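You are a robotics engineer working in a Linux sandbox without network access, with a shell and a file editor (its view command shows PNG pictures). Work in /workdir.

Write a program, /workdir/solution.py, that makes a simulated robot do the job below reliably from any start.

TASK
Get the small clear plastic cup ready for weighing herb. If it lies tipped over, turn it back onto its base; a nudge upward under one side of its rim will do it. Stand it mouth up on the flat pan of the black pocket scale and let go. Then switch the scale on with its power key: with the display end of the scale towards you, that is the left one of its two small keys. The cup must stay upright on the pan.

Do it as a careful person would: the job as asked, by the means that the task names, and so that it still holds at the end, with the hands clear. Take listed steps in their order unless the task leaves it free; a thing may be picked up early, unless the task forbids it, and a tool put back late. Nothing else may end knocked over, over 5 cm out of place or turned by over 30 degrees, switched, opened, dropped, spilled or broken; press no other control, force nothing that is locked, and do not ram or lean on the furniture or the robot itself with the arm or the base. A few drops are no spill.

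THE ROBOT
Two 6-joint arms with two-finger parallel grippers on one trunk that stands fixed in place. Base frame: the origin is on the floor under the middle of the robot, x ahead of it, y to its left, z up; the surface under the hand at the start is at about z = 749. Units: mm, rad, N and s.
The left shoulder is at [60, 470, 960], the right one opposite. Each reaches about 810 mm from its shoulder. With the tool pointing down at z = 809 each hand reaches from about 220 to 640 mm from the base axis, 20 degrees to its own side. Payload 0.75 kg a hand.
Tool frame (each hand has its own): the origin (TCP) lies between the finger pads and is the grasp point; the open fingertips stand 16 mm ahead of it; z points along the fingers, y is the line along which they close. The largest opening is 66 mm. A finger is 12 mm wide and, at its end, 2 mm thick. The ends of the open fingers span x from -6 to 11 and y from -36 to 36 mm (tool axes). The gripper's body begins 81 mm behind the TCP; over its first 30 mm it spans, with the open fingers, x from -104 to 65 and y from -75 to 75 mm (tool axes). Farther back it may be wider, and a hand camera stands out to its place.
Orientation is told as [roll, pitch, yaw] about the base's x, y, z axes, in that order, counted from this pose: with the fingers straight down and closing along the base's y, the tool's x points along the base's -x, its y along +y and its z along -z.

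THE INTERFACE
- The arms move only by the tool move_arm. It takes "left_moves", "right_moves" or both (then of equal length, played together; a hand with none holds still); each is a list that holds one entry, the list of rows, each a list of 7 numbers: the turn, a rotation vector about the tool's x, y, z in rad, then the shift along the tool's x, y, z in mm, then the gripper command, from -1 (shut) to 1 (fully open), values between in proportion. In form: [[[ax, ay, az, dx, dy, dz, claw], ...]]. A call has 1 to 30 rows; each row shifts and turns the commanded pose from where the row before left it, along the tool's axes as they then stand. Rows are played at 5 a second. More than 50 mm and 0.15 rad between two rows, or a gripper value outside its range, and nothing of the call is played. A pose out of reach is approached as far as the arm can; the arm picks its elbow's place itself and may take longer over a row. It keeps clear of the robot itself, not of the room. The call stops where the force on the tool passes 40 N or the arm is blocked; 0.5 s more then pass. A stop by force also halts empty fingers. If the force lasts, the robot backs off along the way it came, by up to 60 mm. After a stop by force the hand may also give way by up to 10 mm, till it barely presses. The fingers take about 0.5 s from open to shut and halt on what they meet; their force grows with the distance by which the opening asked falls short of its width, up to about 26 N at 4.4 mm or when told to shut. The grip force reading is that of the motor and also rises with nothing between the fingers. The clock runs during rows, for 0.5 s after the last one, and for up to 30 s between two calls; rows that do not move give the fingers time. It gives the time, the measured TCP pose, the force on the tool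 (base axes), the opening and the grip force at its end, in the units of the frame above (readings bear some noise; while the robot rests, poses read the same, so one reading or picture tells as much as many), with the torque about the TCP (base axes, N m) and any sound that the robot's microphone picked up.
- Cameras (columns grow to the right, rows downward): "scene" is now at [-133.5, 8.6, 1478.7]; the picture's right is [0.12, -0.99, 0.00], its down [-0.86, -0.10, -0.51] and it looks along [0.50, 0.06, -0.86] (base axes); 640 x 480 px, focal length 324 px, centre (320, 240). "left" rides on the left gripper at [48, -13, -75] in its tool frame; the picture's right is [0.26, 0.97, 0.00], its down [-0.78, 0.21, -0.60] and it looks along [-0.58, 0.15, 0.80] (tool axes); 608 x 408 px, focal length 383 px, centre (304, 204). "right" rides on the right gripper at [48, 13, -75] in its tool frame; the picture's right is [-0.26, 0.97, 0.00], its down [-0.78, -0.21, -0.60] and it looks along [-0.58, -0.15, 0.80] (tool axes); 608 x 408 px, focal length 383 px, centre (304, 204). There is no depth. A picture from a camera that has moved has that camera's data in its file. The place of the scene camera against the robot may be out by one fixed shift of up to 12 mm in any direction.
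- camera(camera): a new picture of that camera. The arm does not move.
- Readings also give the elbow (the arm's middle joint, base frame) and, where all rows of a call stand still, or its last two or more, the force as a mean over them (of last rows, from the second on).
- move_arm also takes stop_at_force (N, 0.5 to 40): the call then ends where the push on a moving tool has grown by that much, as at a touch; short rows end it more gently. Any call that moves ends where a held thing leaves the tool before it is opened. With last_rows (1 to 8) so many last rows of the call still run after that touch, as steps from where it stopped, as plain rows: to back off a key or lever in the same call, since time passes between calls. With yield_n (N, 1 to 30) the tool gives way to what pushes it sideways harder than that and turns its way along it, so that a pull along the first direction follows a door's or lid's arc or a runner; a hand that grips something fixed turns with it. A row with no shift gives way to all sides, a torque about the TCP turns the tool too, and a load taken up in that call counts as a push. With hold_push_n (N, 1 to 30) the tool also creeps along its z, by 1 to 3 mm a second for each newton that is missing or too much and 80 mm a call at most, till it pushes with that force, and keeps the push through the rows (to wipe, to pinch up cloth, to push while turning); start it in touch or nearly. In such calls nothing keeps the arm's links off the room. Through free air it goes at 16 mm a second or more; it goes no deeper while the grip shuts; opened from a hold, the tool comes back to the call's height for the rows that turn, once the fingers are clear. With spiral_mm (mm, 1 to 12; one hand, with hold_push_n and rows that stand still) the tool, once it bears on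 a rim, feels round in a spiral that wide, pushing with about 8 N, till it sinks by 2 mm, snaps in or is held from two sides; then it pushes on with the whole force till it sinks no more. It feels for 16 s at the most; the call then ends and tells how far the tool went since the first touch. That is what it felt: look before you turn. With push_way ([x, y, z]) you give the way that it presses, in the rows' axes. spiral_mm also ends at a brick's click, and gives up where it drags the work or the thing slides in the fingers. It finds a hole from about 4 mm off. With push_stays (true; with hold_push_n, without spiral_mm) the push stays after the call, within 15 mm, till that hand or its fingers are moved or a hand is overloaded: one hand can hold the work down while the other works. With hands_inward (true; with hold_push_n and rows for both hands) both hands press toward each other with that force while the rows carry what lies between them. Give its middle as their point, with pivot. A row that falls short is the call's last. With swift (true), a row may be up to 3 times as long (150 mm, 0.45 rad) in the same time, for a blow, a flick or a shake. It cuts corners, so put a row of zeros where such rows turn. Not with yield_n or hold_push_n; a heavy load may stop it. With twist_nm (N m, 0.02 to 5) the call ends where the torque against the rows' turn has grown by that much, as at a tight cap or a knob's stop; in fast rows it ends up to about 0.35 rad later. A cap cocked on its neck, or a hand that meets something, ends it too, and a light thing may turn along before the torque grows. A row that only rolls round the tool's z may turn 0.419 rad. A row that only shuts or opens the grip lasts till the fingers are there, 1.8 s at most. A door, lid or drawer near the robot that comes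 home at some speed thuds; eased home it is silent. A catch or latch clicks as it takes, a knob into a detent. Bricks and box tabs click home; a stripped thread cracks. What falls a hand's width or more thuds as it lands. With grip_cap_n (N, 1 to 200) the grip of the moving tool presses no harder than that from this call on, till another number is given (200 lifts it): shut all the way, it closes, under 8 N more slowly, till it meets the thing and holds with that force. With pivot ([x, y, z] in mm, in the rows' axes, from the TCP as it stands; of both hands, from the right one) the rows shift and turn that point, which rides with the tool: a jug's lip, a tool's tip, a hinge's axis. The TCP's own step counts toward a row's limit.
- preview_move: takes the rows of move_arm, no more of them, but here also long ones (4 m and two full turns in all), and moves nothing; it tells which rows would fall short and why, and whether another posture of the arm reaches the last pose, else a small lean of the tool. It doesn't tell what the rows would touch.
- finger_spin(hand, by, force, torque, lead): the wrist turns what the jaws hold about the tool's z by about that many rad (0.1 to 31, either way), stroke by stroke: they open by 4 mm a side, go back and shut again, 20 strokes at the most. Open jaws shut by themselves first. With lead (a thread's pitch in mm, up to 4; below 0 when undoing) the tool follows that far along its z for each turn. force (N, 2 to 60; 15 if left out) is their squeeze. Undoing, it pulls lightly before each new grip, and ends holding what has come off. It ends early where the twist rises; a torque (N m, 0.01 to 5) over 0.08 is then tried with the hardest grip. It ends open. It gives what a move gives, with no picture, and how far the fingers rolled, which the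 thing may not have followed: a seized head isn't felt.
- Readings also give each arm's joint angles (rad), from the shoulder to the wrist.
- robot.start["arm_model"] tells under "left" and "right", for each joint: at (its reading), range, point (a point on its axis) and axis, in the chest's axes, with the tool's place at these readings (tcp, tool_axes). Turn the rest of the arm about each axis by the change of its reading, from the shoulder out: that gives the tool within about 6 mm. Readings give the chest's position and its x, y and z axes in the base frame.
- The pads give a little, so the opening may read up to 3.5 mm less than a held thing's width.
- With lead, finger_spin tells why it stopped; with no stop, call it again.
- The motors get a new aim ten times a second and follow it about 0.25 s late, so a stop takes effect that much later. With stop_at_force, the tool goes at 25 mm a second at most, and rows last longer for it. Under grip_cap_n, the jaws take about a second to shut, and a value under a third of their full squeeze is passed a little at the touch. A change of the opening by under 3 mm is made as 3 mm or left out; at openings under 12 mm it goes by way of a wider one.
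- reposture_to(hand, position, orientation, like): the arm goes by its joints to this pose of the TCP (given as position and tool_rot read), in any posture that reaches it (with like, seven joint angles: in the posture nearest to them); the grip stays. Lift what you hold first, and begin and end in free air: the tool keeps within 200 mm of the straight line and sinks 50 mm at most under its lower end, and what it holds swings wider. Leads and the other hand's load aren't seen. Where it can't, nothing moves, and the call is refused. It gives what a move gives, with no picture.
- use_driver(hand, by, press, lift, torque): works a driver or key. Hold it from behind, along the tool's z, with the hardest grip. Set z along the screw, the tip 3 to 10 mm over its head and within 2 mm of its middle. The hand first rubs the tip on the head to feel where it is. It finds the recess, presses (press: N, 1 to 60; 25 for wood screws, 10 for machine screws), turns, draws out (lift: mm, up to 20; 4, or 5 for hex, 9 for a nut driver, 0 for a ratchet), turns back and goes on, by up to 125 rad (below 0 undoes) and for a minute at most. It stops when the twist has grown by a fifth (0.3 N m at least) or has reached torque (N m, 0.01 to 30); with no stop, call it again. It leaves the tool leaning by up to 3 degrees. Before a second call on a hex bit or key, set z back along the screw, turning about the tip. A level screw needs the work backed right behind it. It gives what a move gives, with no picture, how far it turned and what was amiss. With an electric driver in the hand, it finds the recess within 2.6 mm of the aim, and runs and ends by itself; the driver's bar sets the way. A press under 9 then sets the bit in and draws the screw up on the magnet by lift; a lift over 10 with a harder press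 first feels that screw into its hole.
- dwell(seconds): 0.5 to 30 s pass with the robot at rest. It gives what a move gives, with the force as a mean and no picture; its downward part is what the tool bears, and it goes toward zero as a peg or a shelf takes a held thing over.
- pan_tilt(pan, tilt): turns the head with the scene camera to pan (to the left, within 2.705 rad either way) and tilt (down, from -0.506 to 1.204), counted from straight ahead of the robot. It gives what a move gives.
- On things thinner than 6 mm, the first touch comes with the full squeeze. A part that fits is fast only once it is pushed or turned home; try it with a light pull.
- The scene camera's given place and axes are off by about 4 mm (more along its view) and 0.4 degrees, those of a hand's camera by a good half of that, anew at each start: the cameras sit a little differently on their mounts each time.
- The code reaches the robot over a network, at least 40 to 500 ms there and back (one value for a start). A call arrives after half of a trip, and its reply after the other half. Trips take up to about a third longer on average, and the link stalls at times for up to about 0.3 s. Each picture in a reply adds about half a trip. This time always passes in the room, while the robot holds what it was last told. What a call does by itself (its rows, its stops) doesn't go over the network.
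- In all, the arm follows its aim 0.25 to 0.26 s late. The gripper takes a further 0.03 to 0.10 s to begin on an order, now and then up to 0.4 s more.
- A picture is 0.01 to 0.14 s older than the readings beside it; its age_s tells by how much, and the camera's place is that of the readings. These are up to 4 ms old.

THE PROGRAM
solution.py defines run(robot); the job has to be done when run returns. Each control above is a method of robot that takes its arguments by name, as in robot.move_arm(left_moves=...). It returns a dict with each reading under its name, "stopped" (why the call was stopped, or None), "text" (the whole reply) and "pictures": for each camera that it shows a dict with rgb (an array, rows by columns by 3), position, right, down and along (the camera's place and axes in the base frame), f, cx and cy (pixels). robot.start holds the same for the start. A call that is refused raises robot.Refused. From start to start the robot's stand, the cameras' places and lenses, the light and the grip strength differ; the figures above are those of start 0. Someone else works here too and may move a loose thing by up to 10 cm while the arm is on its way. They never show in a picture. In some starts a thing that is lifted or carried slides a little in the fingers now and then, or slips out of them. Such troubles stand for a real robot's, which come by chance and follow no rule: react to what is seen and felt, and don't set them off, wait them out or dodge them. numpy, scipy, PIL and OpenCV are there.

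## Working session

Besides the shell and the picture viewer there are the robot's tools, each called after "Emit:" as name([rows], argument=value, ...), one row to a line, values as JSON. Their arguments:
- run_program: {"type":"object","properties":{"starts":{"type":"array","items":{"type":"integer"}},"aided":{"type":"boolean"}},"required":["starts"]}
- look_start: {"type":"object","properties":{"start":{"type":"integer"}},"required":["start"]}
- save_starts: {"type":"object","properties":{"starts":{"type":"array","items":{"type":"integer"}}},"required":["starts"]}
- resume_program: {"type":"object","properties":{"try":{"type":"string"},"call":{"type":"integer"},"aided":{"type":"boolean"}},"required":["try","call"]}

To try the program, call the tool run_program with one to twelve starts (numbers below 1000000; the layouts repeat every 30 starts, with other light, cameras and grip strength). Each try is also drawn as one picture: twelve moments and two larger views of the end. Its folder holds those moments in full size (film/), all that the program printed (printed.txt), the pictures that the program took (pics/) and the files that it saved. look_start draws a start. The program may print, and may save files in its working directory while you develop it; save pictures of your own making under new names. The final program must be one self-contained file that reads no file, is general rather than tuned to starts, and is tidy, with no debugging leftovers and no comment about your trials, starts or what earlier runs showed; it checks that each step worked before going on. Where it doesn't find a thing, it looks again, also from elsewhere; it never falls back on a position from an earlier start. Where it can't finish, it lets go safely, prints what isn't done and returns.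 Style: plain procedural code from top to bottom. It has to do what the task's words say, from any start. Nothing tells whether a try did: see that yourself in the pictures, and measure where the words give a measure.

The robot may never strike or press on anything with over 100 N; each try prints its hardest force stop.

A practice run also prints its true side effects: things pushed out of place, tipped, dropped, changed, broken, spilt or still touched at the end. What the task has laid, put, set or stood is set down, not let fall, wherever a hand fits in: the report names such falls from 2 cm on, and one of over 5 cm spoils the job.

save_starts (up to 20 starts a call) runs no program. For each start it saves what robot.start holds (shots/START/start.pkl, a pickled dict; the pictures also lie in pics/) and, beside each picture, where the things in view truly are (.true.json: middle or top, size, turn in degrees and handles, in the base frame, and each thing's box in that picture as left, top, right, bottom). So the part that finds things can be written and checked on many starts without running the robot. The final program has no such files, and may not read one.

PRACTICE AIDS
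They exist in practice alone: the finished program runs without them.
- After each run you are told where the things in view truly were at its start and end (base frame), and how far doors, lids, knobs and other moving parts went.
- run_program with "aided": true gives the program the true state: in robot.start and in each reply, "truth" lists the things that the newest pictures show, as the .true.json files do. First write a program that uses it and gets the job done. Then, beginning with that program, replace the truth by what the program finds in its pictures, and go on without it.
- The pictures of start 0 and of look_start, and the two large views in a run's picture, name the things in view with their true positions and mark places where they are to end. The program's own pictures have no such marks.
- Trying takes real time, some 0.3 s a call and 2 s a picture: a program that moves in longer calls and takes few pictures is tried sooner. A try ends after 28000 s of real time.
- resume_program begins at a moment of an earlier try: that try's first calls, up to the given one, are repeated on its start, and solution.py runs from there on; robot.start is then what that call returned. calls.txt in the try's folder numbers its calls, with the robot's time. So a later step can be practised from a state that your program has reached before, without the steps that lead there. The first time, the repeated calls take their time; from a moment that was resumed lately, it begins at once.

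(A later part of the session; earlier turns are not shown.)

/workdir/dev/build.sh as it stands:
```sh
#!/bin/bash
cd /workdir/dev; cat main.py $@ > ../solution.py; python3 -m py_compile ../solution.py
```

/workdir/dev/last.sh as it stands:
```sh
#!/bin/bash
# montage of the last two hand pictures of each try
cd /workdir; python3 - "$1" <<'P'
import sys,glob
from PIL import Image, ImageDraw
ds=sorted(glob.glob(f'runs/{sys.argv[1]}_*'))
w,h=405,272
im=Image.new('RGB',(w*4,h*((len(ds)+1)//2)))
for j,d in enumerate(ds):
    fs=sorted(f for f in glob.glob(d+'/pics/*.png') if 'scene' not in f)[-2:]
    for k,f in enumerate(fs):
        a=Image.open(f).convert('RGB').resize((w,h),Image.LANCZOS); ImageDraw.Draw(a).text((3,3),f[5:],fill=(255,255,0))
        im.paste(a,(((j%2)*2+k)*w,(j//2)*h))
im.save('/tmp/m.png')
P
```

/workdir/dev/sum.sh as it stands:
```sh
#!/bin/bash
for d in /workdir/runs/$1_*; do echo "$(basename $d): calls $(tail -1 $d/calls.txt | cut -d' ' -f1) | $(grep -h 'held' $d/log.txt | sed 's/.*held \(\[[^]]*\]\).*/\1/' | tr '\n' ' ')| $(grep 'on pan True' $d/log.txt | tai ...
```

View /tmp/m.png

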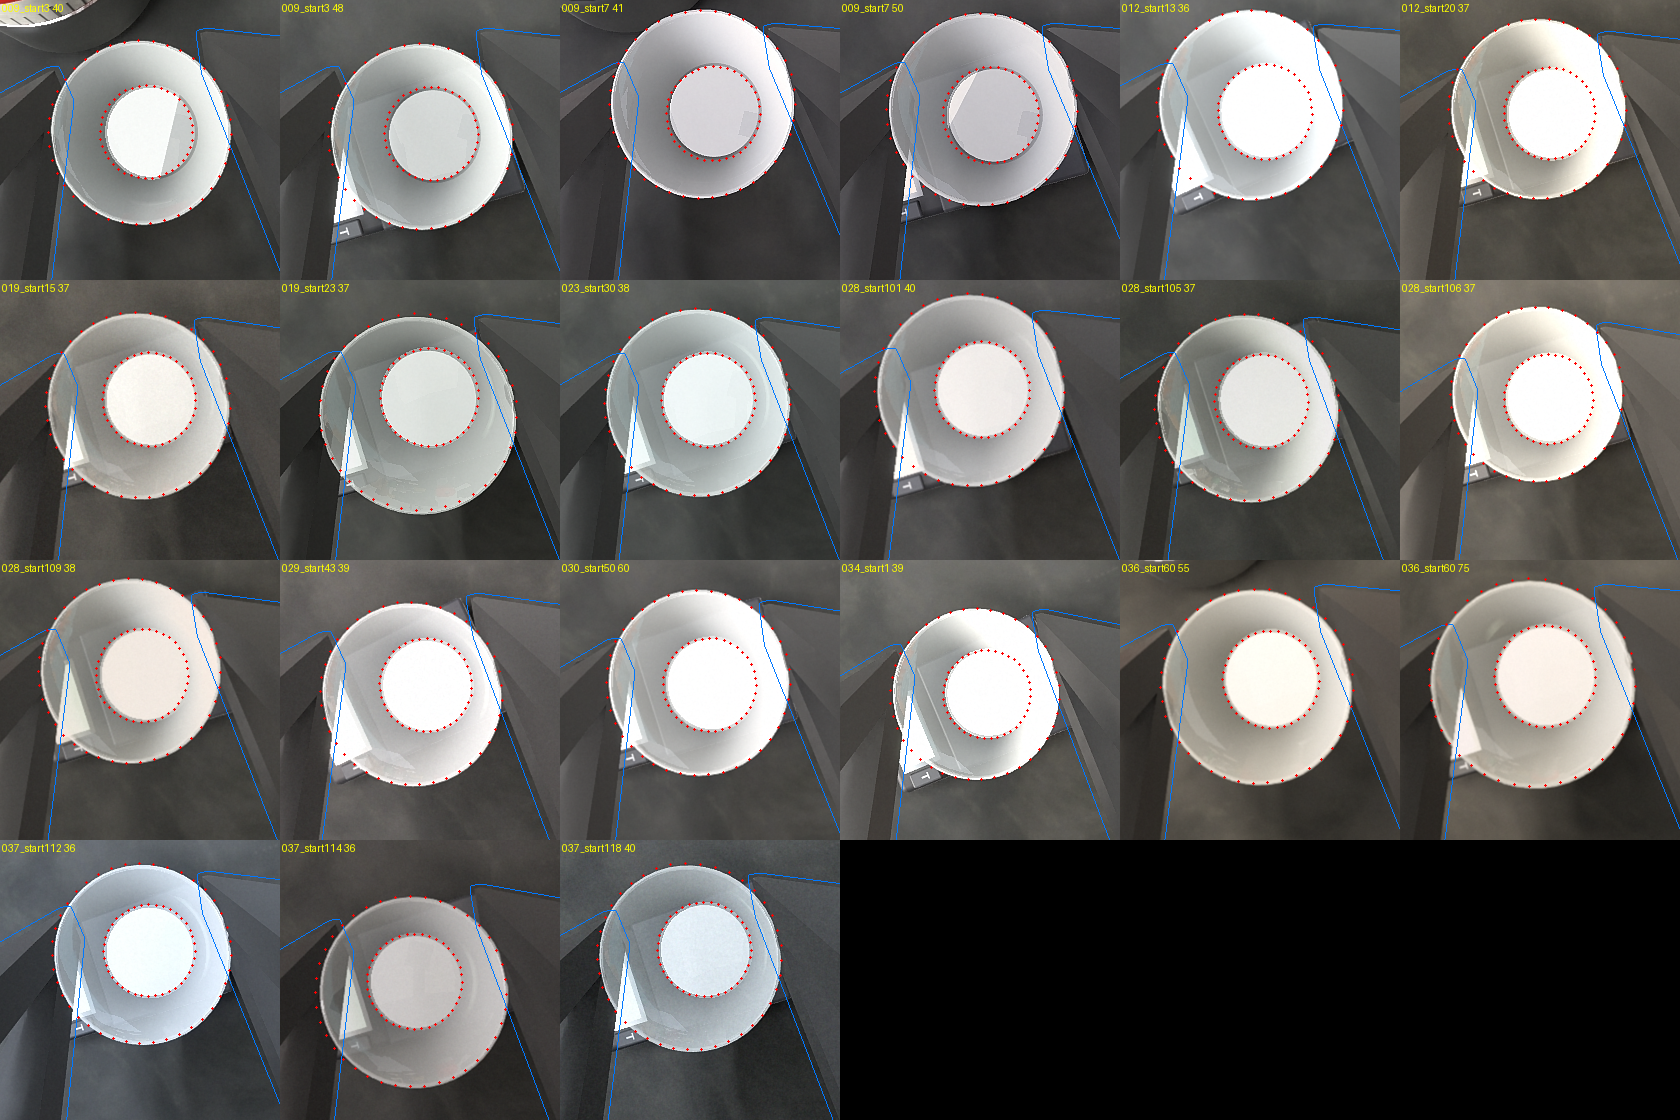

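```bash
cd /workdir && dev/build.sh dbg.py
```

```text
(no output)
```

Emit:
run_program(starts=[121,122,123,124,125,126,127,128,129,130,131,132])

```text
start 121: the program ran to its end; ended at 86 s after 60 calls; force stops 0; side effects: none; picture: runs/038_start121/film.png
truly, at the start (base frame, mm): weighing cup middle [463.0, 64.0, 767.0], turned -158.0 degrees; scale pan top [492.0, -50.0, 763.0], turned -90.0 degrees; dial middle [450.0, 160.0, 797.0], turned to -0.0 degrees (shut 0.0, open 355.0); kitchen timer middle [450.0, 160.0, 766.0], turned -90.0 degrees; scale tare key middle [456.0, -68.0, 761.0], slid to -0.0 (shut 0.0, open 1.0); pocket scale middle [480.0, -50.0, 756.0], turned -90.0 degrees; tea bag middle [610.0, 295.0, 753.0]; spare plastic liner sheet middle [665.0, 121.0, 749.0], its own corners [[555.0, 206.0, 749.0], [555.0, 36.0, 749.0], [775.0, 36.0, 750.0], [775.0, 206.0, 749.0]], 100% lying open
truly, at the end (base frame, mm): weighing cup middle [495.0, -49.0, 781.0], turned -118.0 degrees; scale pan top [493.0, -50.0, 763.0], turned -90.0 degrees; dial middle [450.0, 160.0, 797.0], turned to 0.0 degrees (shut 0.0, open 355.0); kitchen timer middle [450.0, 160.0, 766.0], turned -90.0 degrees; pocket scale middle [480.0, -50.0, 756.0], turned -90.0 degrees; tea bag middle [610.0, 295.0, 753.0]
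truly, parts that move: dial turns from 0 (shut) to 355 (open) degrees: -0 at the start, -0 to -0 on the way, 0 at the end; scale tare key slides from 0 (shut) to 1 (open) mm: -0 at the start, -0 to -0 on the way, -0 at the end; scale power key slides from 0 (shut) to 1 (open) mm: -0 at the start, -0 to 1 on the way, -0 at the end
The cup stands on the pan and the scale is on.

start 122: the program ran to its end; ended at 87 s after 62 calls; force stops 0; side effects: none; picture: runs/038_start122/film.png
truly, at the start (base frame, mm): weighing cup middle [363.0, 14.0, 767.0], turned -158.0 degrees; scale pan top [392.0, -100.0, 763.0], turned -90.0 degrees; dial middle [350.0, 110.0, 797.0], turned to -0.0 degrees (shut 0.0, open 355.0); kitchen timer middle [350.0, 110.0, 766.0], turned -90.0 degrees; wooden pestle middle [613.0, -323.0, 766.0], turned 16.0 degrees; spare plastic liner sheet middle [565.0, 71.0, 749.0], its own corners [[455.0, 156.0, 749.0], [455.0, -14.0, 749.0], [675.0, -14.0, 750.0], [675.0, 156.0, 749.0]], 100% lying open; wooden mortar middle [596.0, -524.0, 805.0], turned -90.0 degrees; tea bag middle [510.0, 245.0, 753.0]; pocket scale middle [380.0, -100.0, 756.0], turned -90.0 degrees; tea bag middle [600.0, 235.0, 753.0]; plastic spoon middle [794.0, -347.0, 756.0], turned 97.0 degrees; sealer jaw middle [706.0, -549.0, 760.0], turned to 14.7 degrees (shut 15.0, open 0.0); sealed sachet middle [723.0, -37.0, 797.0], turned -94.0 degrees; sealed sachet middle [722.0, -41.0, 797.0], turned -94.0 degrees; sealed sachet middle [721.0, -49.0, 797.0], turned -94.0 degrees; sealed sachet middle [721.0, -53.0, 797.0], turned -94.0 degrees
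truly, at the end (base frame, mm): weighing cup middle [394.0, -102.0, 781.0], turned -113.0 degrees; scale pan top [392.0, -100.0, 763.0], turned -90.0 degrees; dial middle [350.0, 110.0, 797.0], turned to -0.0 degrees (shut 0.0, open 355.0); kitchen timer middle [350.0, 110.0, 766.0], turned -90.0 degrees; pocket scale middle [380.0, -100.0, 756.0], turned -90.0 degrees; tea bag middle [510.0, 245.0, 753.0]; sponge middle [515.0, 455.0, 765.0]; wooden pestle middle [613.0, -323.0, 766.0], turned 16.0 degrees; tea bag middle [600.0, 235.0, 753.0]; wooden mortar middle [596.0, -524.0, 805.0], turned -90.0 degrees
truly, parts that move: dial turns from 0 (shut) to 355 (open) degrees: -0 at the start, -0 to -0 on the way, -0 at the end; sealer jaw turns from 15 (shut) to 0 (open) degrees: 14.7 at the start, 14.7 to 14.7 on the way, 14.7 at the end; scale power key slides from 0 (shut) to 1 (open) mm: -0 at the start, -0 to 1 on the way, -0 at the end; scale tare key slides from 0 (shut) to 1 (open) mm: -0 at the start, -0 to -0 on the way, -0 at the end
The cup stands on the pan and the scale is on.

start 123: the program ran to its end; ended at 94 s after 59 calls; force stops 0; side effects: none; picture: runs/038_start123/film.png
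truly, at the start (base frame, mm): weighing cup middle [413.0, 15.0, 767.0], turned -158.0 degrees; scale pan top [443.0, -100.0, 763.0], turned -90.0 degrees; dial middle [400.0, 110.0, 797.0], turned to -0.0 degrees (shut 0.0, open 355.0); kitchen timer middle [400.0, 110.0, 766.0], turned -90.0 degrees; scale tare key middle [406.0, -118.0, 761.0], slid to -0.0 (shut 0.0, open 1.0); pocket scale middle [430.0, -100.0, 756.0], turned -90.0 degrees; tea bag middle [560.0, 245.0, 753.0]; wooden pestle middle [663.0, -323.0, 766.0], turned 16.0 degrees; spare plastic liner sheet middle [615.0, 71.0, 749.0], its own corners [[505.0, 156.0, 749.0], [505.0, -14.0, 749.0], [725.0, -13.0, 750.0], [725.0, 156.0, 749.0]], 100% lying open; tea bag middle [650.0, 235.0, 753.0]; wooden mortar middle [646.0, -524.0, 805.0], turned -90.0 degrees; sealed sachet middle [764.0, -181.0, 797.0], turned -94.0 degrees; sealed sachet middle [765.0, -185.0, 796.0], turned -94.0 degrees; sealed sachet middle [763.0, -163.0, 797.0], turned -94.0 degrees; sealed sachet middle [766.0, -177.0, 796.0], turned -94.0 degrees; sealed sachet middle [766.0, -173.0, 797.0], turned -94.0 degrees
truly, at the end (base frame, mm): weighing cup middle [444.0, -96.0, 781.0], turned -114.0 degrees; scale pan top [443.0, -100.0, 763.0], turned -89.0 degrees; scale power key middle [406.0, -82.0, 761.0], slid to -0.0 (shut 0.0, open 1.0); dial middle [400.0, 110.0, 797.0], turned to -0.0 degrees (shut 0.0, open 355.0); kitchen timer middle [400.0, 110.0, 766.0], turned -90.0 degrees; scale tare key middle [406.0, -118.0, 761.0], slid to -0.0 (shut 0.0, open 1.0); pocket scale middle [430.0, -100.0, 756.0], turned -89.0 degrees; tea bag middle [560.0, 245.0, 753.0]; sponge middle [565.0, 455.0, 765.0]; tea bag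 middle [650.0, 235.0, 753.0]
truly, parts that move: dial turns from 0 (shut) to 355 (open) degrees: -0 at the start, -0 to -0 on the way, -0 at the end; scale tare key slides from 0 (shut) to 1 (open) mm: -0 at the start, -0 to -0 on the way, -0 at the end; scale power key slides from 0 (shut) to 1 (open) mm: -0 at the start, -0 to 1 on the way, -0 at the end
The cup stands on the pan and the scale is on.

start 124: the program ran to its end; ended at 91 s after 64 calls; force stops 0; side effects: none; picture: runs/038_start124/film.png
truly, at the start (base frame, mm): weighing cup middle [363.0, 65.0, 767.0], turned -158.0 degrees; scale pan top [393.0, -50.0, 763.0], turned -90.0 degrees; dial middle [350.0, 160.0, 797.0], turned to -0.0 degrees (shut 0.0, open 355.0); kitchen timer middle [350.0, 160.0, 766.0], turned -90.0 degrees; scale tare key middle [356.0, -68.0, 761.0], slid to -0.0 (shut 0.0, open 1.0); pocket scale middle [380.0, -50.0, 756.0], turned -90.0 degrees; tea bag middle [510.0, 295.0, 753.0]; spare plastic liner sheet middle [565.0, 121.0, 749.0], its own corners [[455.0, 206.0, 749.0], [455.0, 36.0, 749.0], [675.0, 37.0, 750.0], [675.0, 206.0, 749.0]], 100% lying open; tea bag middle [600.0, 285.0, 753.0]; wooden pestle middle [613.0, -273.0, 766.0], turned 16.0 degrees; sponge middle [515.0, 505.0, 765.0]; open filter bag middle [700.0, 345.0, 784.0]; filling beaker middle [700.0, 345.0, 772.0], turned -90.0 degrees; sealed sachet middle [723.0, 14.0, 797.0], turned -94.0 degrees; sealed sachet middle [722.0, 10.0, 797.0], turned -94.0 degrees; sealed sachet middle [713.0, -113.0, 797.0], turned -94.0 degrees
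truly, at the end (base frame, mm): weighing cup middle [392.0, -52.0, 781.0], turned -113.0 degrees; scale pan top [392.0, -50.0, 763.0], turned -90.0 degrees; dial middle [350.0, 160.0, 797.0], turned to -0.0 degrees (shut 0.0, open 355.0); kitchen timer middle [350.0, 160.0, 766.0], turned -90.0 degrees; tea bag middle [510.0, 295.0, 753.0]; pocket scale middle [380.0, -51.0, 756.0], turned -90.0 degrees; sponge middle [515.0, 505.0, 765.0]; wooden pestle middle [613.0, -273.0, 766.0], turned 16.0 degrees; tea bag middle [600.0, 285.0, 753.0]; wooden mortar middle [596.0, -474.0, 805.0], turned -90.0 degrees; spare plastic liner sheet middle [565.0, 121.0, 749.0], its own corners [[455.0, 206.0, 749.0], [455.0, 36.0, 749.0], [675.0, 37.0, 750.0], [675.0, 206.0, 749.0]], 100% lying open
truly, parts that move: dial turns from 0 (shut) to 355 (open) degrees: -0 at the start, -0 to -0 on the way, -0 at the end; scale tare key slides from 0 (shut) to 1 (open) mm: -0 at the start, -0 to -0 on the way, -0 at the end; scale power key slides from 0 (shut) to 1 (open) mm: -0 at the start, -0 to 1 on the way, -0 at the end
The cup stands on the pan and the scale is on.

start 125: the program ran to its end; ended at 92 s after 71 calls; force stops 0; side effects: none; picture: runs/038_start125/film.png
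truly, at the start (base frame, mm): weighing cup middle [463.0, 64.0, 767.0], turned -158.0 degrees; scale pan top [492.0, -50.0, 763.0], turned -90.0 degrees; scale power key middle [456.0, -32.0, 761.0], slid to -0.0 (shut 0.0, open 1.0); scale tare key middle [456.0, -68.0, 761.0], slid to -0.0 (shut 0.0, open 1.0); pocket scale middle [480.0, -50.0, 756.0], turned -90.0 degrees; dial middle [450.0, 160.0, 797.0], turned to -0.0 degrees (shut 0.0, open 355.0); kitchen timer middle [450.0, 160.0, 766.0], turned -90.0 degrees; wooden pestle middle [713.0, -273.0, 766.0], turned 16.0 degrees; tea bag middle [610.0, 295.0, 753.0]
truly, at the end (base frame, mm): weighing cup middle [494.0, -49.0, 781.0], turned -115.0 degrees; scale pan top [492.0, -50.0, 763.0], turned -89.0 degrees; scale power key middle [456.0, -33.0, 761.0], slid to -0.0 (shut 0.0, open 1.0); dial middle [450.0, 160.0, 797.0], turned to -0.0 degrees (shut 0.0, open 355.0); kitchen timer middle [450.0, 160.0, 766.0], turned -90.0 degrees; scale tare key middle [456.0, -69.0, 761.0], slid to -0.0 (shut 0.0, open 1.0); tea bag middle [610.0, 295.0, 753.0]; pocket scale middle [480.0, -51.0, 756.0], turned -89.0 degrees
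truly, parts that move: scale power key slides from 0 (shut) to 1 (open) mm: -0 at the start, -0 to 1 on the way, -0 at the end; scale tare key slides from 0 (shut) to 1 (open) mm: -0 at the start, -0 to -0 on the way, -0 at the end; dial turns from 0 (shut) to 355 (open) degrees: -0 at the start, -0 to -0 on the way, -0 at the end
The cup stands on the pan and the scale is on.

start 126: the program ran to its end; ended at 94 s after 59 calls; force stops 0; side effects: none; picture: runs/038_start126/film.png
truly, at the start (base frame, mm): weighing cup middle [363.0, 14.0, 767.0], turned -158.0 degrees; scale pan top [392.0, -100.0, 763.0], turned -90.0 degrees; dial middle [350.0, 110.0, 797.0], turned to -0.0 degrees (shut 0.0, open 355.0); kitchen timer middle [350.0, 110.0, 766.0], turned -90.0 degrees; tea bag middle [510.0, 245.0, 753.0]; pocket scale middle [380.0, -100.0, 756.0], turned -90.0 degrees; spare plastic liner sheet middle [565.0, 71.0, 749.0], its own corners [[455.0, 156.0, 749.0], [455.0, -14.0, 749.0], [675.0, -14.0, 750.0], [675.0, 156.0, 749.0]], 100% lying open; tea bag middle [600.0, 235.0, 753.0]; wooden pestle middle [613.0, -323.0, 766.0], turned 16.0 degrees; sponge middle [515.0, 455.0, 765.0]; open filter bag middle [700.0, 295.0, 784.0]; filling beaker middle [700.0, 295.0, 772.0], turned -90.0 degrees; sealed sachet middle [713.0, -163.0, 797.0], turned -94.0 degrees; sealed sachet middle [714.0, -181.0, 797.0], turned -94.0 degrees; sealed sachet middle [713.0, -155.0, 797.0], turned -94.0 degrees; sealed sachet middle [715.0, -185.0, 796.0], turned -94.0 degrees
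truly, at the end (base frame, mm): weighing cup middle [396.0, -100.0, 781.0], turned -113.0 degrees; scale pan top [392.0, -100.0, 763.0], turned -90.0 degrees; scale power key middle [356.0, -82.0, 761.0], slid to -0.0 (shut 0.0, open 1.0); dial middle [350.0, 110.0, 797.0], turned to -0.0 degrees (shut 0.0, open 355.0); scale tare key middle [356.0, -118.0, 761.0], slid to -0.0 (shut 0.0, open 1.0); kitchen timer middle [350.0, 110.0, 766.0], turned -90.0 degrees; pocket scale middle [380.0, -100.0, 756.0], turned -90.0 degrees; tea bag middle [510.0, 245.0, 753.0]; sponge middle [515.0, 455.0, 765.0]; tea bag middle [600.0, 235.0, 753.0]; wooden pestle middle [613.0, -323.0, 766.0], turned 16.0 degrees; wooden mortar middle [596.0, -524.0, 805.0], turned -90.0 degrees
truly, parts that move: dial turns from 0 (shut) to 355 (open) degrees: -0 at the start, -0 to -0 on the way, -0 at the end; scale power key slides from 0 (shut) to 1 (open) mm: -0 at the start, -0 to 1 on the way, -0 at the end; scale tare key slides from 0 (shut) to 1 (open) mm: -0 at the start, -0 to -0 on the way, -0 at the end
The cup stands on the pan and the scale is on.

start 127: the program ran to its end; ended at 90 s after 69 calls; force stops 0; side effects: none; picture: runs/038_start127/film.png
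truly, at the start (base frame, mm): weighing cup middle [413.0, 14.0, 767.0], turned -158.0 degrees; scale pan top [442.0, -100.0, 763.0], turned -90.0 degrees; scale power key middle [406.0, -82.0, 761.0], slid to -0.0 (shut 0.0, open 1.0); dial middle [400.0, 110.0, 797.0], turned to -0.0 degrees (shut 0.0, open 355.0); kitchen timer middle [400.0, 110.0, 766.0], turned -90.0 degrees; pocket scale middle [430.0, -100.0, 756.0], turned -90.0 degrees; wooden pestle middle [663.0, -323.0, 766.0], turned 16.0 degrees; tea bag middle [560.0, 245.0, 753.0]; spare plastic liner sheet middle [615.0, 71.0, 749.0], its own corners [[505.0, 156.0, 749.0], [505.0, -14.0, 749.0], [725.0, -14.0, 750.0], [725.0, 156.0, 749.0]], 100% lying open; wooden mortar middle [646.0, -524.0, 805.0], turned -90.0 degrees; sealed sachet middle [764.0, -181.0, 797.0], turned -94.0 degrees; sealed sachet middle [765.0, -185.0, 796.0], turned -94.0 degrees; tea bag middle [650.0, 235.0, 753.0]; sealed sachet middle [763.0, -163.0, 797.0], turned -94.0 degrees; sealed sachet middle [766.0, -177.0, 796.0], turned -94.0 degrees; sealed sachet middle [766.0, -173.0, 797.0], turned -94.0 degrees
truly, at the end (base frame, mm): weighing cup middle [444.0, -100.0, 781.0], turned -115.0 degrees; scale pan top [443.0, -100.0, 763.0], turned -90.0 degrees; scale power key middle [406.0, -82.0, 761.0], slid to -0.0 (shut 0.0, open 1.0); dial middle [400.0, 110.0, 797.0], turned to -0.0 degrees (shut 0.0, open 355.0); scale tare key middle [406.0, -118.0, 761.0], slid to -0.0 (shut 0.0, open 1.0); kitchen timer middle [400.0, 110.0, 766.0], turned -90.0 degrees; pocket scale middle [430.0, -100.0, 756.0], turned -90.0 degrees; tea bag middle [560.0, 245.0, 753.0]; sponge middle [565.0, 455.0, 765.0]
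truly, parts that move: scale power key slides from 0 (shut) to 1 (open) mm: -0 at the start, -0 to 1 on the way, -0 at the end; dial turns from 0 (shut) to 355 (open) degrees: -0 at the start, -0 to -0 on the way, -0 at the end; scale tare key slides from 0 (shut) to 1 (open) mm: -0 at the start, -0 to -0 on the way, -0 at the end
The cup stands on the pan and the scale is on.

start 128: the program ran to its end; ended at 86 s after 63 calls; force stops 0; side effects: none; picture: runs/038_start128/film.png
truly, at the start (base frame, mm): weighing cup middle [363.0, 65.0, 767.0], turned -158.0 degrees; scale pan top [393.0, -50.0, 763.0], turned -90.0 degrees; scale power key middle [356.0, -32.0, 761.0], slid to -0.0 (shut 0.0, open 1.0); dial middle [350.0, 160.0, 797.0], turned to -0.0 degrees (shut 0.0, open 355.0); scale tare key middle [356.0, -68.0, 761.0], slid to -0.0 (shut 0.0, open 1.0); kitchen timer middle [350.0, 160.0, 766.0], turned -90.0 degrees; pocket scale middle [380.0, -50.0, 756.0], turned -90.0 degrees; spare plastic liner sheet middle [565.0, 121.0, 749.0], its own corners [[455.0, 206.0, 749.0], [455.0, 36.0, 749.0], [675.0, 37.0, 750.0], [675.0, 206.0, 749.0]], 100% lying open; tea bag middle [510.0, 295.0, 753.0]; wooden pestle middle [613.0, -273.0, 766.0], turned 16.0 degrees; tea bag middle [600.0, 285.0, 753.0]
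truly, at the end (base frame, mm): weighing cup middle [393.0, -49.0, 781.0], turned -112.0 degrees; scale pan top [393.0, -50.0, 763.0], turned -90.0 degrees; dial middle [350.0, 160.0, 797.0], turned to -0.0 degrees (shut 0.0, open 355.0); kitchen timer middle [350.0, 160.0, 766.0], turned -90.0 degrees; tea bag middle [510.0, 295.0, 753.0]; pocket scale middle [380.0, -51.0, 756.0], turned -90.0 degrees; sponge middle [515.0, 505.0, 765.0]; wooden mortar middle [596.0, -474.0, 805.0], turned -90.0 degrees; tea bag middle [600.0, 285.0, 753.0]; wooden pestle middle [613.0, -273.0, 766.0], turned 16.0 degrees; spare plastic liner sheet middle [565.0, 121.0, 749.0], its own corners [[455.0, 206.0, 749.0], [455.0, 36.0, 749.0], [675.0, 37.0, 750.0], [675.0, 206.0, 749.0]], 100% lying open
truly, parts that move: scale power key slides from 0 (shut) to 1 (open) mm: -0 at the start, -0 to 1 on the way, -0 at the end; dial turns from 0 (shut) to 355 (open) degrees: -0 at the start, -0 to -0 on the way, -0 at the end; scale tare key slides from 0 (shut) to 1 (open) mm: -0 at the start, -0 to -0 on the way, -0 at the end
The cup stands on the pan and the scale is on.

start 129: the program ran to its end; ended at 107 s after 67 calls; force stops 0; side effects: none; picture: runs/038_start129/film.png
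truly, at the start (base frame, mm): weighing cup middle [463.0, 65.0, 767.0], turned -158.0 degrees; scale pan top [493.0, -50.0, 763.0], turned -90.0 degrees; scale power key middle [456.0, -32.0, 761.0], slid to -0.0 (shut 0.0, open 1.0); scale tare key middle [456.0, -68.0, 761.0], slid to -0.0 (shut 0.0, open 1.0); pocket scale middle [480.0, -50.0, 756.0], turned -90.0 degrees; dial middle [450.0, 160.0, 797.0], turned to -0.0 degrees (shut 0.0, open 355.0); kitchen timer middle [450.0, 160.0, 766.0], turned -90.0 degrees; wooden pestle middle [713.0, -273.0, 766.0], turned 16.0 degrees; spare plastic liner sheet middle [665.0, 121.0, 749.0], its own corners [[555.0, 206.0, 749.0], [555.0, 36.0, 749.0], [775.0, 37.0, 750.0], [775.0, 206.0, 749.0]], 100% lying open; tea bag middle [610.0, 295.0, 753.0]
truly, at the end (base frame, mm): weighing cup middle [495.0, -49.0, 781.0], turned -115.0 degrees; scale pan top [492.0, -51.0, 763.0], turned -89.0 degrees; scale power key middle [455.0, -34.0, 761.0], slid to -0.0 (shut 0.0, open 1.0); dial middle [450.0, 160.0, 797.0], turned to -0.0 degrees (shut 0.0, open 355.0); kitchen timer middle [450.0, 160.0, 766.0], turned -90.0 degrees; scale tare key middle [456.0, -70.0, 761.0], slid to -0.0 (shut 0.0, open 1.0); tea bag middle [610.0, 295.0, 753.0]; pocket scale middle [480.0, -51.0, 756.0], turned -89.0 degrees
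truly, parts that move: scale power key slides from 0 (shut) to 1 (open) mm: -0 at the start, -0 to 1 on the way, -0 at the end; scale tare key slides from 0 (shut) to 1 (open) mm: -0 at the start, -0 to -0 on the way, -0 at the end; dial turns from 0 (shut) to 355 (open) degrees: -0 at the start, -0 to -0 on the way, -0 at the end
The cup stands on the pan and the scale is on.

start 130: the program ran to its end; ended at 84 s after 58 calls; force stops 0; side effects: none; picture: runs/038_start130/film.png
truly, at the start (base frame, mm): weighing cup middle [363.0, 14.0, 767.0], turned -158.0 degrees; scale pan top [392.0, -100.0, 763.0], turned -90.0 degrees; dial middle [350.0, 110.0, 797.0], turned to -0.0 degrees (shut 0.0, open 355.0); pocket scale middle [380.0, -100.0, 756.0], turned -90.0 degrees; kitchen timer middle [350.0, 110.0, 766.0], turned -90.0 degrees; wooden pestle middle [613.0, -323.0, 766.0], turned 16.0 degrees; spare plastic liner sheet middle [565.0, 71.0, 749.0], its own corners [[455.0, 156.0, 749.0], [455.0, -14.0, 749.0], [675.0, -14.0, 750.0], [675.0, 156.0, 749.0]], 100% lying open; tea bag middle [510.0, 245.0, 753.0]; tea bag middle [600.0, 235.0, 753.0]; sealed sachet middle [714.0, -181.0, 797.0], turned -94.0 degrees; sealed sachet middle [713.0, -163.0, 797.0], turned -94.0 degrees; sealed sachet middle [715.0, -185.0, 796.0], turned -94.0 degrees; sealed sachet middle [716.0, -177.0, 796.0], turned -94.0 degrees; sealed sachet middle [713.0, -155.0, 797.0], turned -94.0 degrees; sealed sachet middle [716.0, -173.0, 797.0], turned -94.0 degrees; sealed sachet middle [714.0, -159.0, 796.0], turned -94.0 degrees
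truly, at the end (base frame, mm): weighing cup middle [394.0, -98.0, 781.0], turned -113.0 degrees; scale pan top [393.0, -100.0, 763.0], turned -90.0 degrees; dial middle [350.0, 110.0, 797.0], turned to -0.0 degrees (shut 0.0, open 355.0); kitchen timer middle [350.0, 110.0, 766.0], turned -90.0 degrees; scale tare key middle [356.0, -118.0, 761.0], slid to -0.0 (shut 0.0, open 1.0); tea bag middle [510.0, 245.0, 753.0]; pocket scale middle [380.0, -100.0, 756.0], turned -90.0 degrees; sponge middle [515.0, 455.0, 765.0]; wooden pestle middle [613.0, -323.0, 766.0], turned 16.0 degrees; tea bag middle [600.0, 235.0, 753.0]; wooden mortar middle [596.0, -524.0, 805.0], turned -90.0 degrees; spare plastic liner sheet middle [565.0, 71.0, 749.0], its own corners [[455.0, 156.0, 749.0], [455.0, -14.0, 749.0], [675.0, -14.0, 750.0], [675.0, 156.0, 749.0]], 100% lying open
truly, parts that move: dial turns from 0 (shut) to 355 (open) degrees: -0 at the start, -0 to -0 on the way, -0 at the end; scale power key slides from 0 (shut) to 1 (open) mm: -0 at the start, -0 to 1 on the way, -0 at the end; scale tare key slides from 0 (shut) to 1 (open) mm: -0 at the start, -0 to -0 on the way, -0 at the end
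The cup stands on the pan and the scale is on.

start 131: the program ran to its end; ended at 89 s after 61 calls; force stops 0; side effects: none; picture: runs/038_start131/film.png
truly, at the start (base frame, mm): weighing cup middle [413.0, 14.0, 767.0], turned -158.0 degrees; scale pan top [442.0, -100.0, 763.0], turned -90.0 degrees; scale power key middle [406.0, -82.0, 761.0], slid to -0.0 (shut 0.0, open 1.0); dial middle [400.0, 110.0, 797.0], turned to -0.0 degrees (shut 0.0, open 355.0); kitchen timer middle [400.0, 110.0, 766.0], turned -90.0 degrees; scale tare key middle [406.0, -118.0, 761.0], slid to -0.0 (shut 0.0, open 1.0); pocket scale middle [430.0, -100.0, 756.0], turned -90.0 degrees; tea bag middle [560.0, 245.0, 753.0]; spare plastic liner sheet middle [615.0, 71.0, 749.0], its own corners [[505.0, 156.0, 749.0], [505.0, -14.0, 749.0], [725.0, -14.0, 750.0], [725.0, 156.0, 749.0]], 100% lying open; tea bag middle [650.0, 235.0, 753.0]
truly, at the end (base frame, mm): weighing cup middle [446.0, -100.0, 781.0], turned -112.0 degrees; scale pan top [443.0, -100.0, 763.0], turned -90.0 degrees; scale power key middle [406.0, -82.0, 761.0], slid to -0.0 (shut 0.0, open 1.0); dial middle [400.0, 110.0, 797.0], turned to -0.0 degrees (shut 0.0, open 355.0); scale tare key middle [406.0, -118.0, 761.0], slid to -0.0 (shut 0.0, open 1.0); kitchen timer middle [400.0, 110.0, 766.0], turned -90.0 degrees; pocket scale middle [430.0, -100.0, 756.0], turned -90.0 degrees; tea bag middle [560.0, 245.0, 753.0]; sponge middle [565.0, 455.0, 765.0]; wooden pestle middle [663.0, -323.0, 766.0], turned 16.0 degrees
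truly, parts that move: scale power key slides from 0 (shut) to 1 (open) mm: -0 at the start, -0 to 1 on the way, -0 at the end; dial turns from 0 (shut) to 355 (open) degrees: -0 at the start, -0 to -0 on the way, -0 at the end; scale tare key slides from 0 (shut) to 1 (open) mm: -0 at the start, -0 to -0 on the way, -0 at the end
The cup stands on the pan and the scale is on.

start 132: the program ran to its end; ended at 111 s after 62 calls; force stops 0; side effects: none; picture: runs/038_start132/film.png
truly, at the start (base frame, mm): weighing cup middle [363.0, 64.0, 767.0], turned -158.0 degrees; scale pan top [392.0, -50.0, 763.0], turned -90.0 degrees; dial middle [350.0, 160.0, 797.0], turned to -0.0 degrees (shut 0.0, open 355.0); pocket scale middle [380.0, -50.0, 756.0], turned -90.0 degrees; kitchen timer middle [350.0, 160.0, 766.0], turned -90.0 degrees; tea bag middle [510.0, 295.0, 753.0]; spare plastic liner sheet middle [565.0, 121.0, 749.0], its own corners [[455.0, 206.0, 749.0], [455.0, 36.0, 749.0], [675.0, 36.0, 750.0], [675.0, 206.0, 749.0]], 100% lying open; wooden pestle middle [613.0, -273.0, 766.0], turned 16.0 degrees; tea bag middle [600.0, 285.0, 753.0]; sealed sachet middle [713.0, -113.0, 797.0], turned -94.0 degrees; sealed sachet middle [713.0, -105.0, 797.0], turned -94.0 degrees; sealed sachet middle [713.0, -101.0, 796.0], turned -94.0 degrees; sealed sachet middle [714.0, -109.0, 796.0], turned -94.0 degrees; sealed sachet middle [714.0, -131.0, 797.0], turned -94.0 degrees; sealed sachet middle [715.0, -96.0, 797.0], turned -94.0 degrees; sealed sachet middle [714.0, -92.0, 796.0], turned -94.0 degrees
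truly, at the end (base frame, mm): weighing cup middle [393.0, -49.0, 781.0], turned -117.0 degrees; scale pan top [392.0, -50.0, 763.0], turned -91.0 degrees; dial middle [350.0, 160.0, 797.0], turned to -0.0 degrees (shut 0.0, open 355.0); kitchen timer middle [350.0, 160.0, 766.0], turned -90.0 degrees; tea bag middle [510.0, 295.0, 753.0]; pocket scale middle [380.0, -50.0, 756.0], turned -91.0 degrees; sponge middle [515.0, 505.0, 765.0]; wooden mortar middle [596.0, -474.0, 805.0], turned -90.0 degrees; tea bag middle [600.0, 285.0, 753.0]; wooden pestle middle [613.0, -273.0, 766.0], turned 16.0 degrees; spare plastic liner sheet middle [565.0, 121.0, 749.0], its own corners [[455.0, 206.0, 749.0], [455.0, 36.0, 749.0], [675.0, 36.0, 750.0], [675.0, 206.0, 749.0]], 100% lying open
truly, parts that move: dial turns from 0 (shut) to 355 (open) degrees: -0 at the start, -0 to -0 on the way, -0 at the end; scale power key slides from 0 (shut) to 1 (open) mm: -0 at the start, -0 to 1 on the way, -0 at the end; scale tare key slides from 0 (shut) to 1 (open) mm: -0 at the start, -0 to -0 on the way, -0 at the end
The cup stands on the pan and the scale is on.
```

```bash
cd /workdir && dev/sum.sh 038 | grep -v "   held"; for d in runs/038_*; do echo $(grep -hE "landed|release" $d/log.txt | sed 's/\[[0-9]*\]  *//'); done; dev/last.sh 038; cat runs/038_start125/log.txt
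```

```text
038_start121: calls 60 | [-4.6 -0.2  1.3] |  [2.2 0.1 0.7] | The cup stands on the pan and the scale is on. 
038_start122: calls 62 | [ 1.8 -1.5  1.7] |  [ 1.5 -2.4 -0.1] | The cup stands on the pan and the scale is on. 
038_start123: calls 59 | [ 0.  -0.5  0.5] |  [1.  2.7 0.7] | The cup stands on the pan and the scale is on. 
038_start124: calls 64 | [ 2.5 -0.4  1.2] |  [-0.8 -2.4  0.4] | The cup stands on the pan and the scale is on. 
038_start125: calls 71 | [-8.  -0.3  4.4] |  [1.3 0.8 0. ] | The cup stands on the pan and the scale is on. 
038_start126: calls 59 | [ 2.3 -0.7  0.9] |  [ 3.4 -1.   0.5] | The cup stands on the pan and the scale is on. 
038_start127: calls 69 | [ 2.7 -0.6  0.2] |  [ 1.  -1.3  0.9] | The cup stands on the pan and the scale is on. 
038_start128: calls 63 | [1.8 0.  1.4] |  [ 0.3  1.  -0.2] | The cup stands on the pan and the scale is on. 
038_start129: calls 67 | [ 3.9 -0.6 -0.9] |  [ 2.8  1.5 -0.2] | The cup stands on the pan and the scale is on. 
038_start130: calls 58 | [2.8 0.1 1. ] |  [1.1 1.4 0.8] | The cup stands on the pan and the scale is on. 
038_start131: calls 61 | [ 3.8 -0.6  0.1] |  [ 2.9 -1.1  1. ] | The cup stands on the pan and the scale is on. 
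038_start132: calls 62 | [2.  0.1 0.5] |  [ 0.6 -0.   1.8] | The cup stands on the pan and the scale is on. 
landed cup [ 0.8 -0.3 -1.6] landed key [ 1.3 -0.9 -1.2] release [-0.7 -1.5]
landed cup [-0.1 -2. -1.3] landed key [-0.1 -2.4 -2.6] release [-0.8 -1.5]
landed cup [ 0.2 1.7 -0.9] landed key [ 1.3 -2.4 -2.3] release [-0.7 -2.7]
landed cup [-1. -1.4 -1. ] landed key [ 0.5 -0.8 -2.8] release [-0.9 -3.4]
landed cup [-0.5 0.3 -2.3] landed key [-2.9 -1.4 -1.7] release [-1.5 -1.1]
landed cup [ 1.8 -0.3 -1.6] landed key [ 0.2 -0.6 -1.6] release [-0.9 -2.2]
landed cup [-0.2 -1.1 -1.8] landed key [ 2.3 0. -1.4] release [-1.2 0.3]
landed cup [ 0. 1.3 -1. ] landed key [-1. -0.6 -1. ] release [-0.7 -2.8]
landed cup [ 2. 1.2 -1.4] landed key [ 0.1 -0.8 -1.4] release [-1.9 -1.9]
landed cup [ 0.4 1. -0.7] landed key [ 1.5 -1.4 -1.4] release [-0.4 -2.5]
landed cup [ 1.5 -1.1 -0.7] landed key [ 0.4 0.9 -1.5] release [ 0.1 -2.9]
landed cup [-0. 0.2 -1.3] landed key [ 0.6 -0.3 -1.3] release [-1.7 -2.3]
[10] calibrated right [-0.   0.4 -0.7 -1.2  1.   0.4] 752.2 [0.8 2.9 1.1]
[10] choose seek 107 ('right', 85)
[12]   cup (([466.2,  62.3, 767.7]), -82, 0.17, 0.98, 1.0) true None
[12]   scale (([459.2, -52.9, 763.7]), 0.4, False) true None
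[12] choose right_cup 121 ('right', 91)
[15]   cup (([466.5,  62.2, 768.6]), -82, 0.17, 1.0, 0.76) true None
[21] choose seek 121 ('right', 85)
[24]   cup (([459.3,  98.7, 768.7]), -67, 1.0, 0.92, 1.0) true None
[24]   scale None true None
[24] choose seek 132 ('right', 85)
[26]   scale (([459.9, -52.2, 765.1]), 0.4, False) true None
[26] on pan False [-37.1 150.7 -14.9]
[26] choose move_cup 132 ('right', 71)
[31]   cup (([459.9,  98.5, 767.5]), -139, 1.0, 0.98, 1.0) true None
[35] picked [459.8  98.5 750. ] 38.2
[39]   scale (([460.5, -52.4, 764.9]), 0.3, False) true None
[41]   held [-8.  -0.3  4.4] 38.0 None
[44]   landed cup [-0.5  0.3 -2.3]
[46] choose seek 189 ('right', 85)
[49]   cup (([498. , -51. , 783.9]), 39, 1.0, 1.0, 1.0) true None
[49]   scale (([459.8, -52. , 764.6]), 0.3, False) true None
[49] on pan True [1.7 0.7 0.8]
[49] choose switch_on 189 ('right', 170)
[57]   scale (([458.3, -54.4, 762.7]), 0.4, False) true None
[63]   landed key [-2.9 -1.4 -1.7]
[64]   release [-1.5 -1.1]
[66]   scale (([458. , -54.9, 762.7]), 0.6, True) true None
[66] choose seek 303 ('right', 85)
[70]   cup (([497.3, -51.4, 783.8]), 31, 1.0, 1.0, 1.0) true None
[70]   scale (([459.5, -52.8, 765.3]), 0.9, True) true None
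[70] on pan True [1.3 0.8 0. ]
```

View /tmp/m.png

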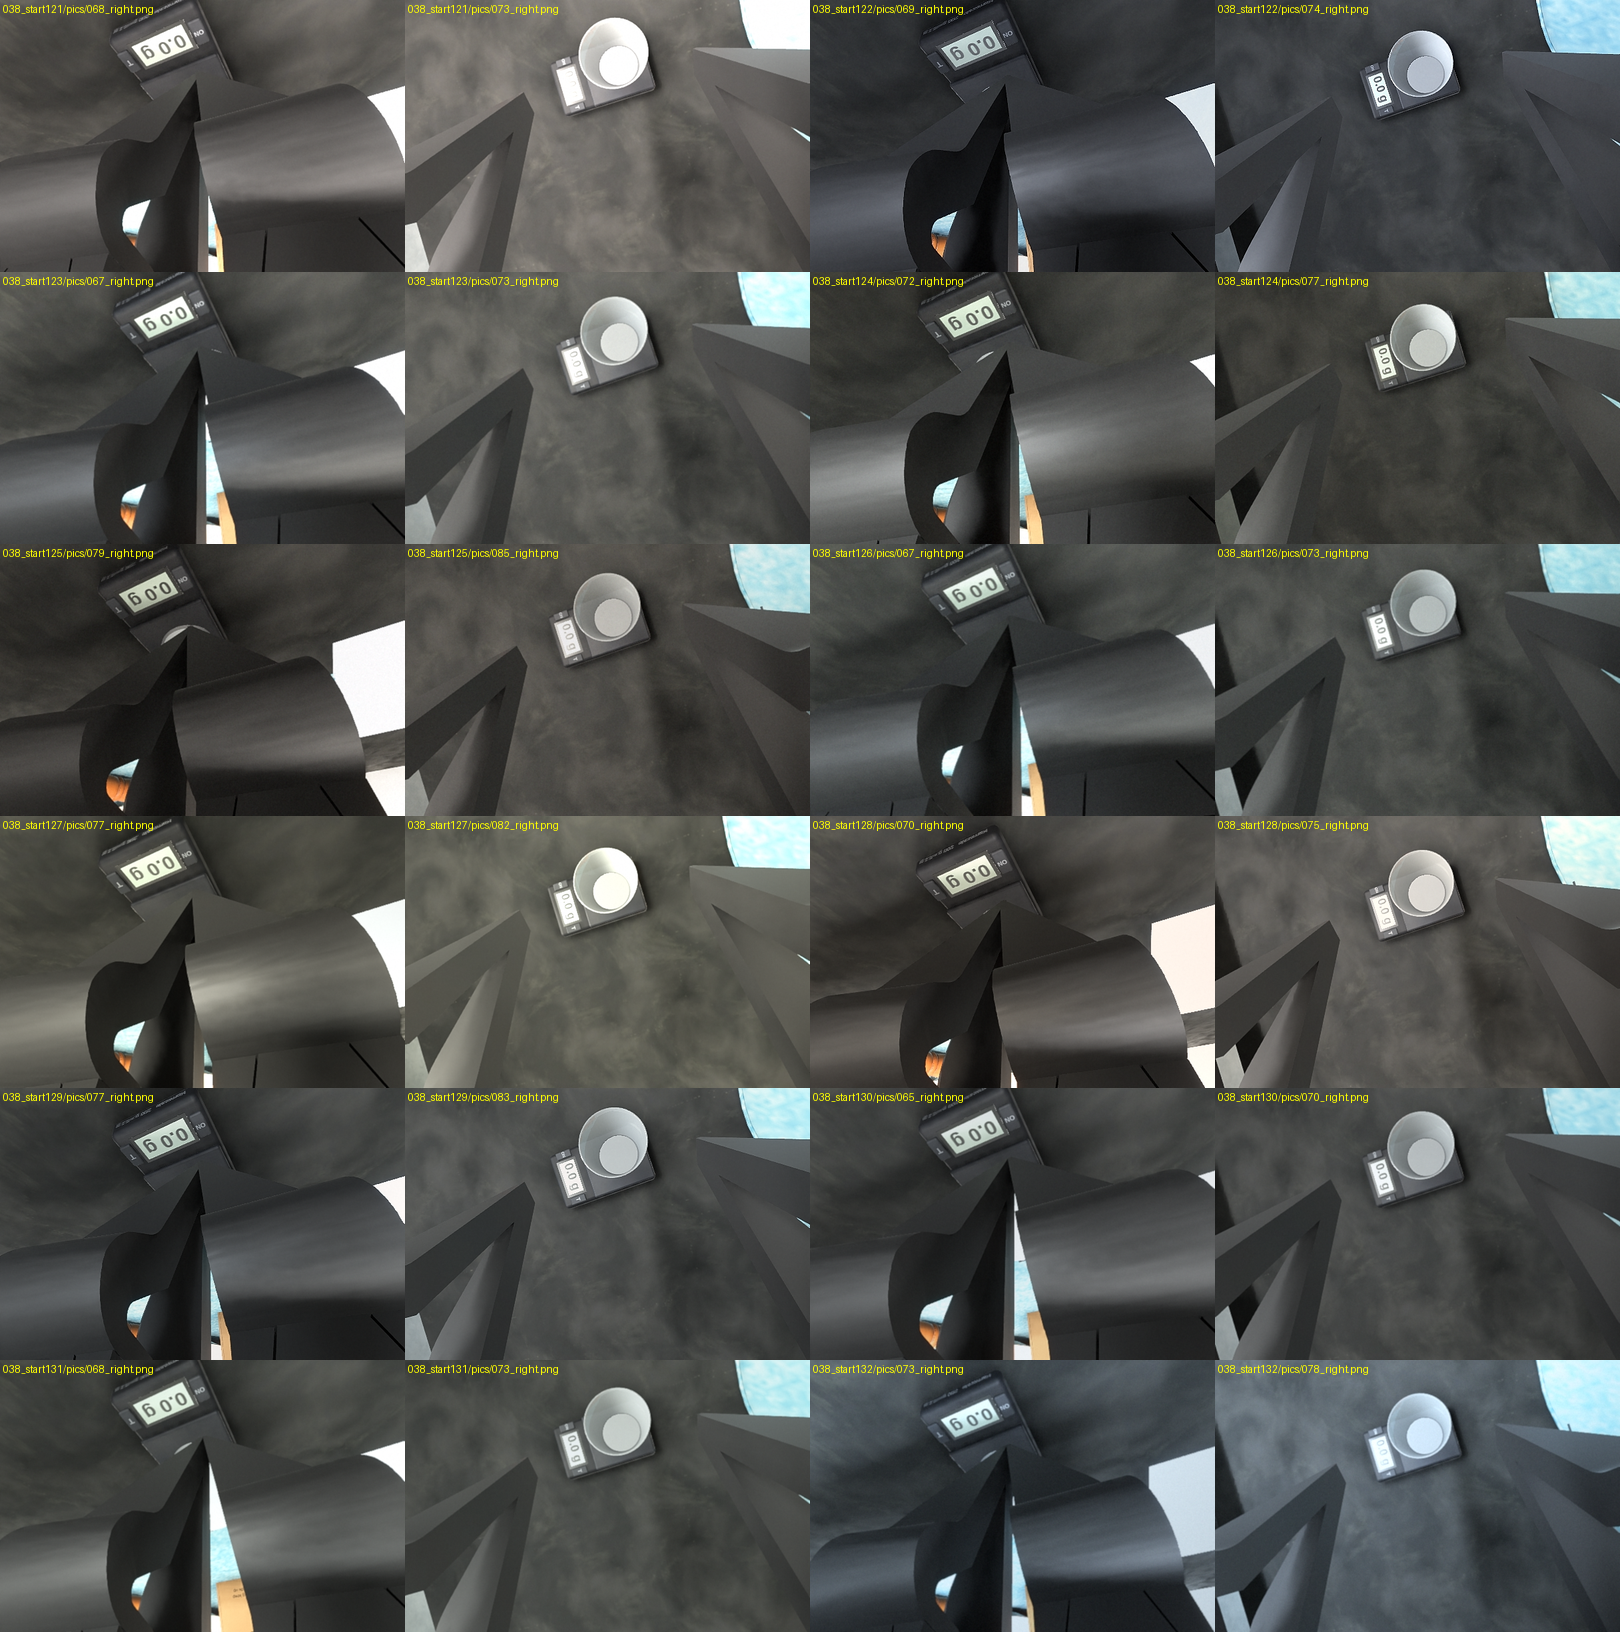

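```bash
cd /workdir && dev/build.sh && cmp solution.py dev/main.py && echo same && wc -l solution.py && grep -nE "open\(|pickle|truth|print\(|import " solution.py; awk 'length>120' solution.py | wc -l; python3 -m pyflakes solution.py 2>&1 | head
```

```text
same
974 solution.py
7:import cv2
8:import numpy as np
9:from scipy.optimize import least_squares
10:from scipy.spatial.transform import Rotation
966:                print("The cup stands on the pan and the scale is on.")
971:        print(f"Not done: {', '.join(STEPS[due:])} ({trouble}).")
0
python3.13: No module named pyflakes
```

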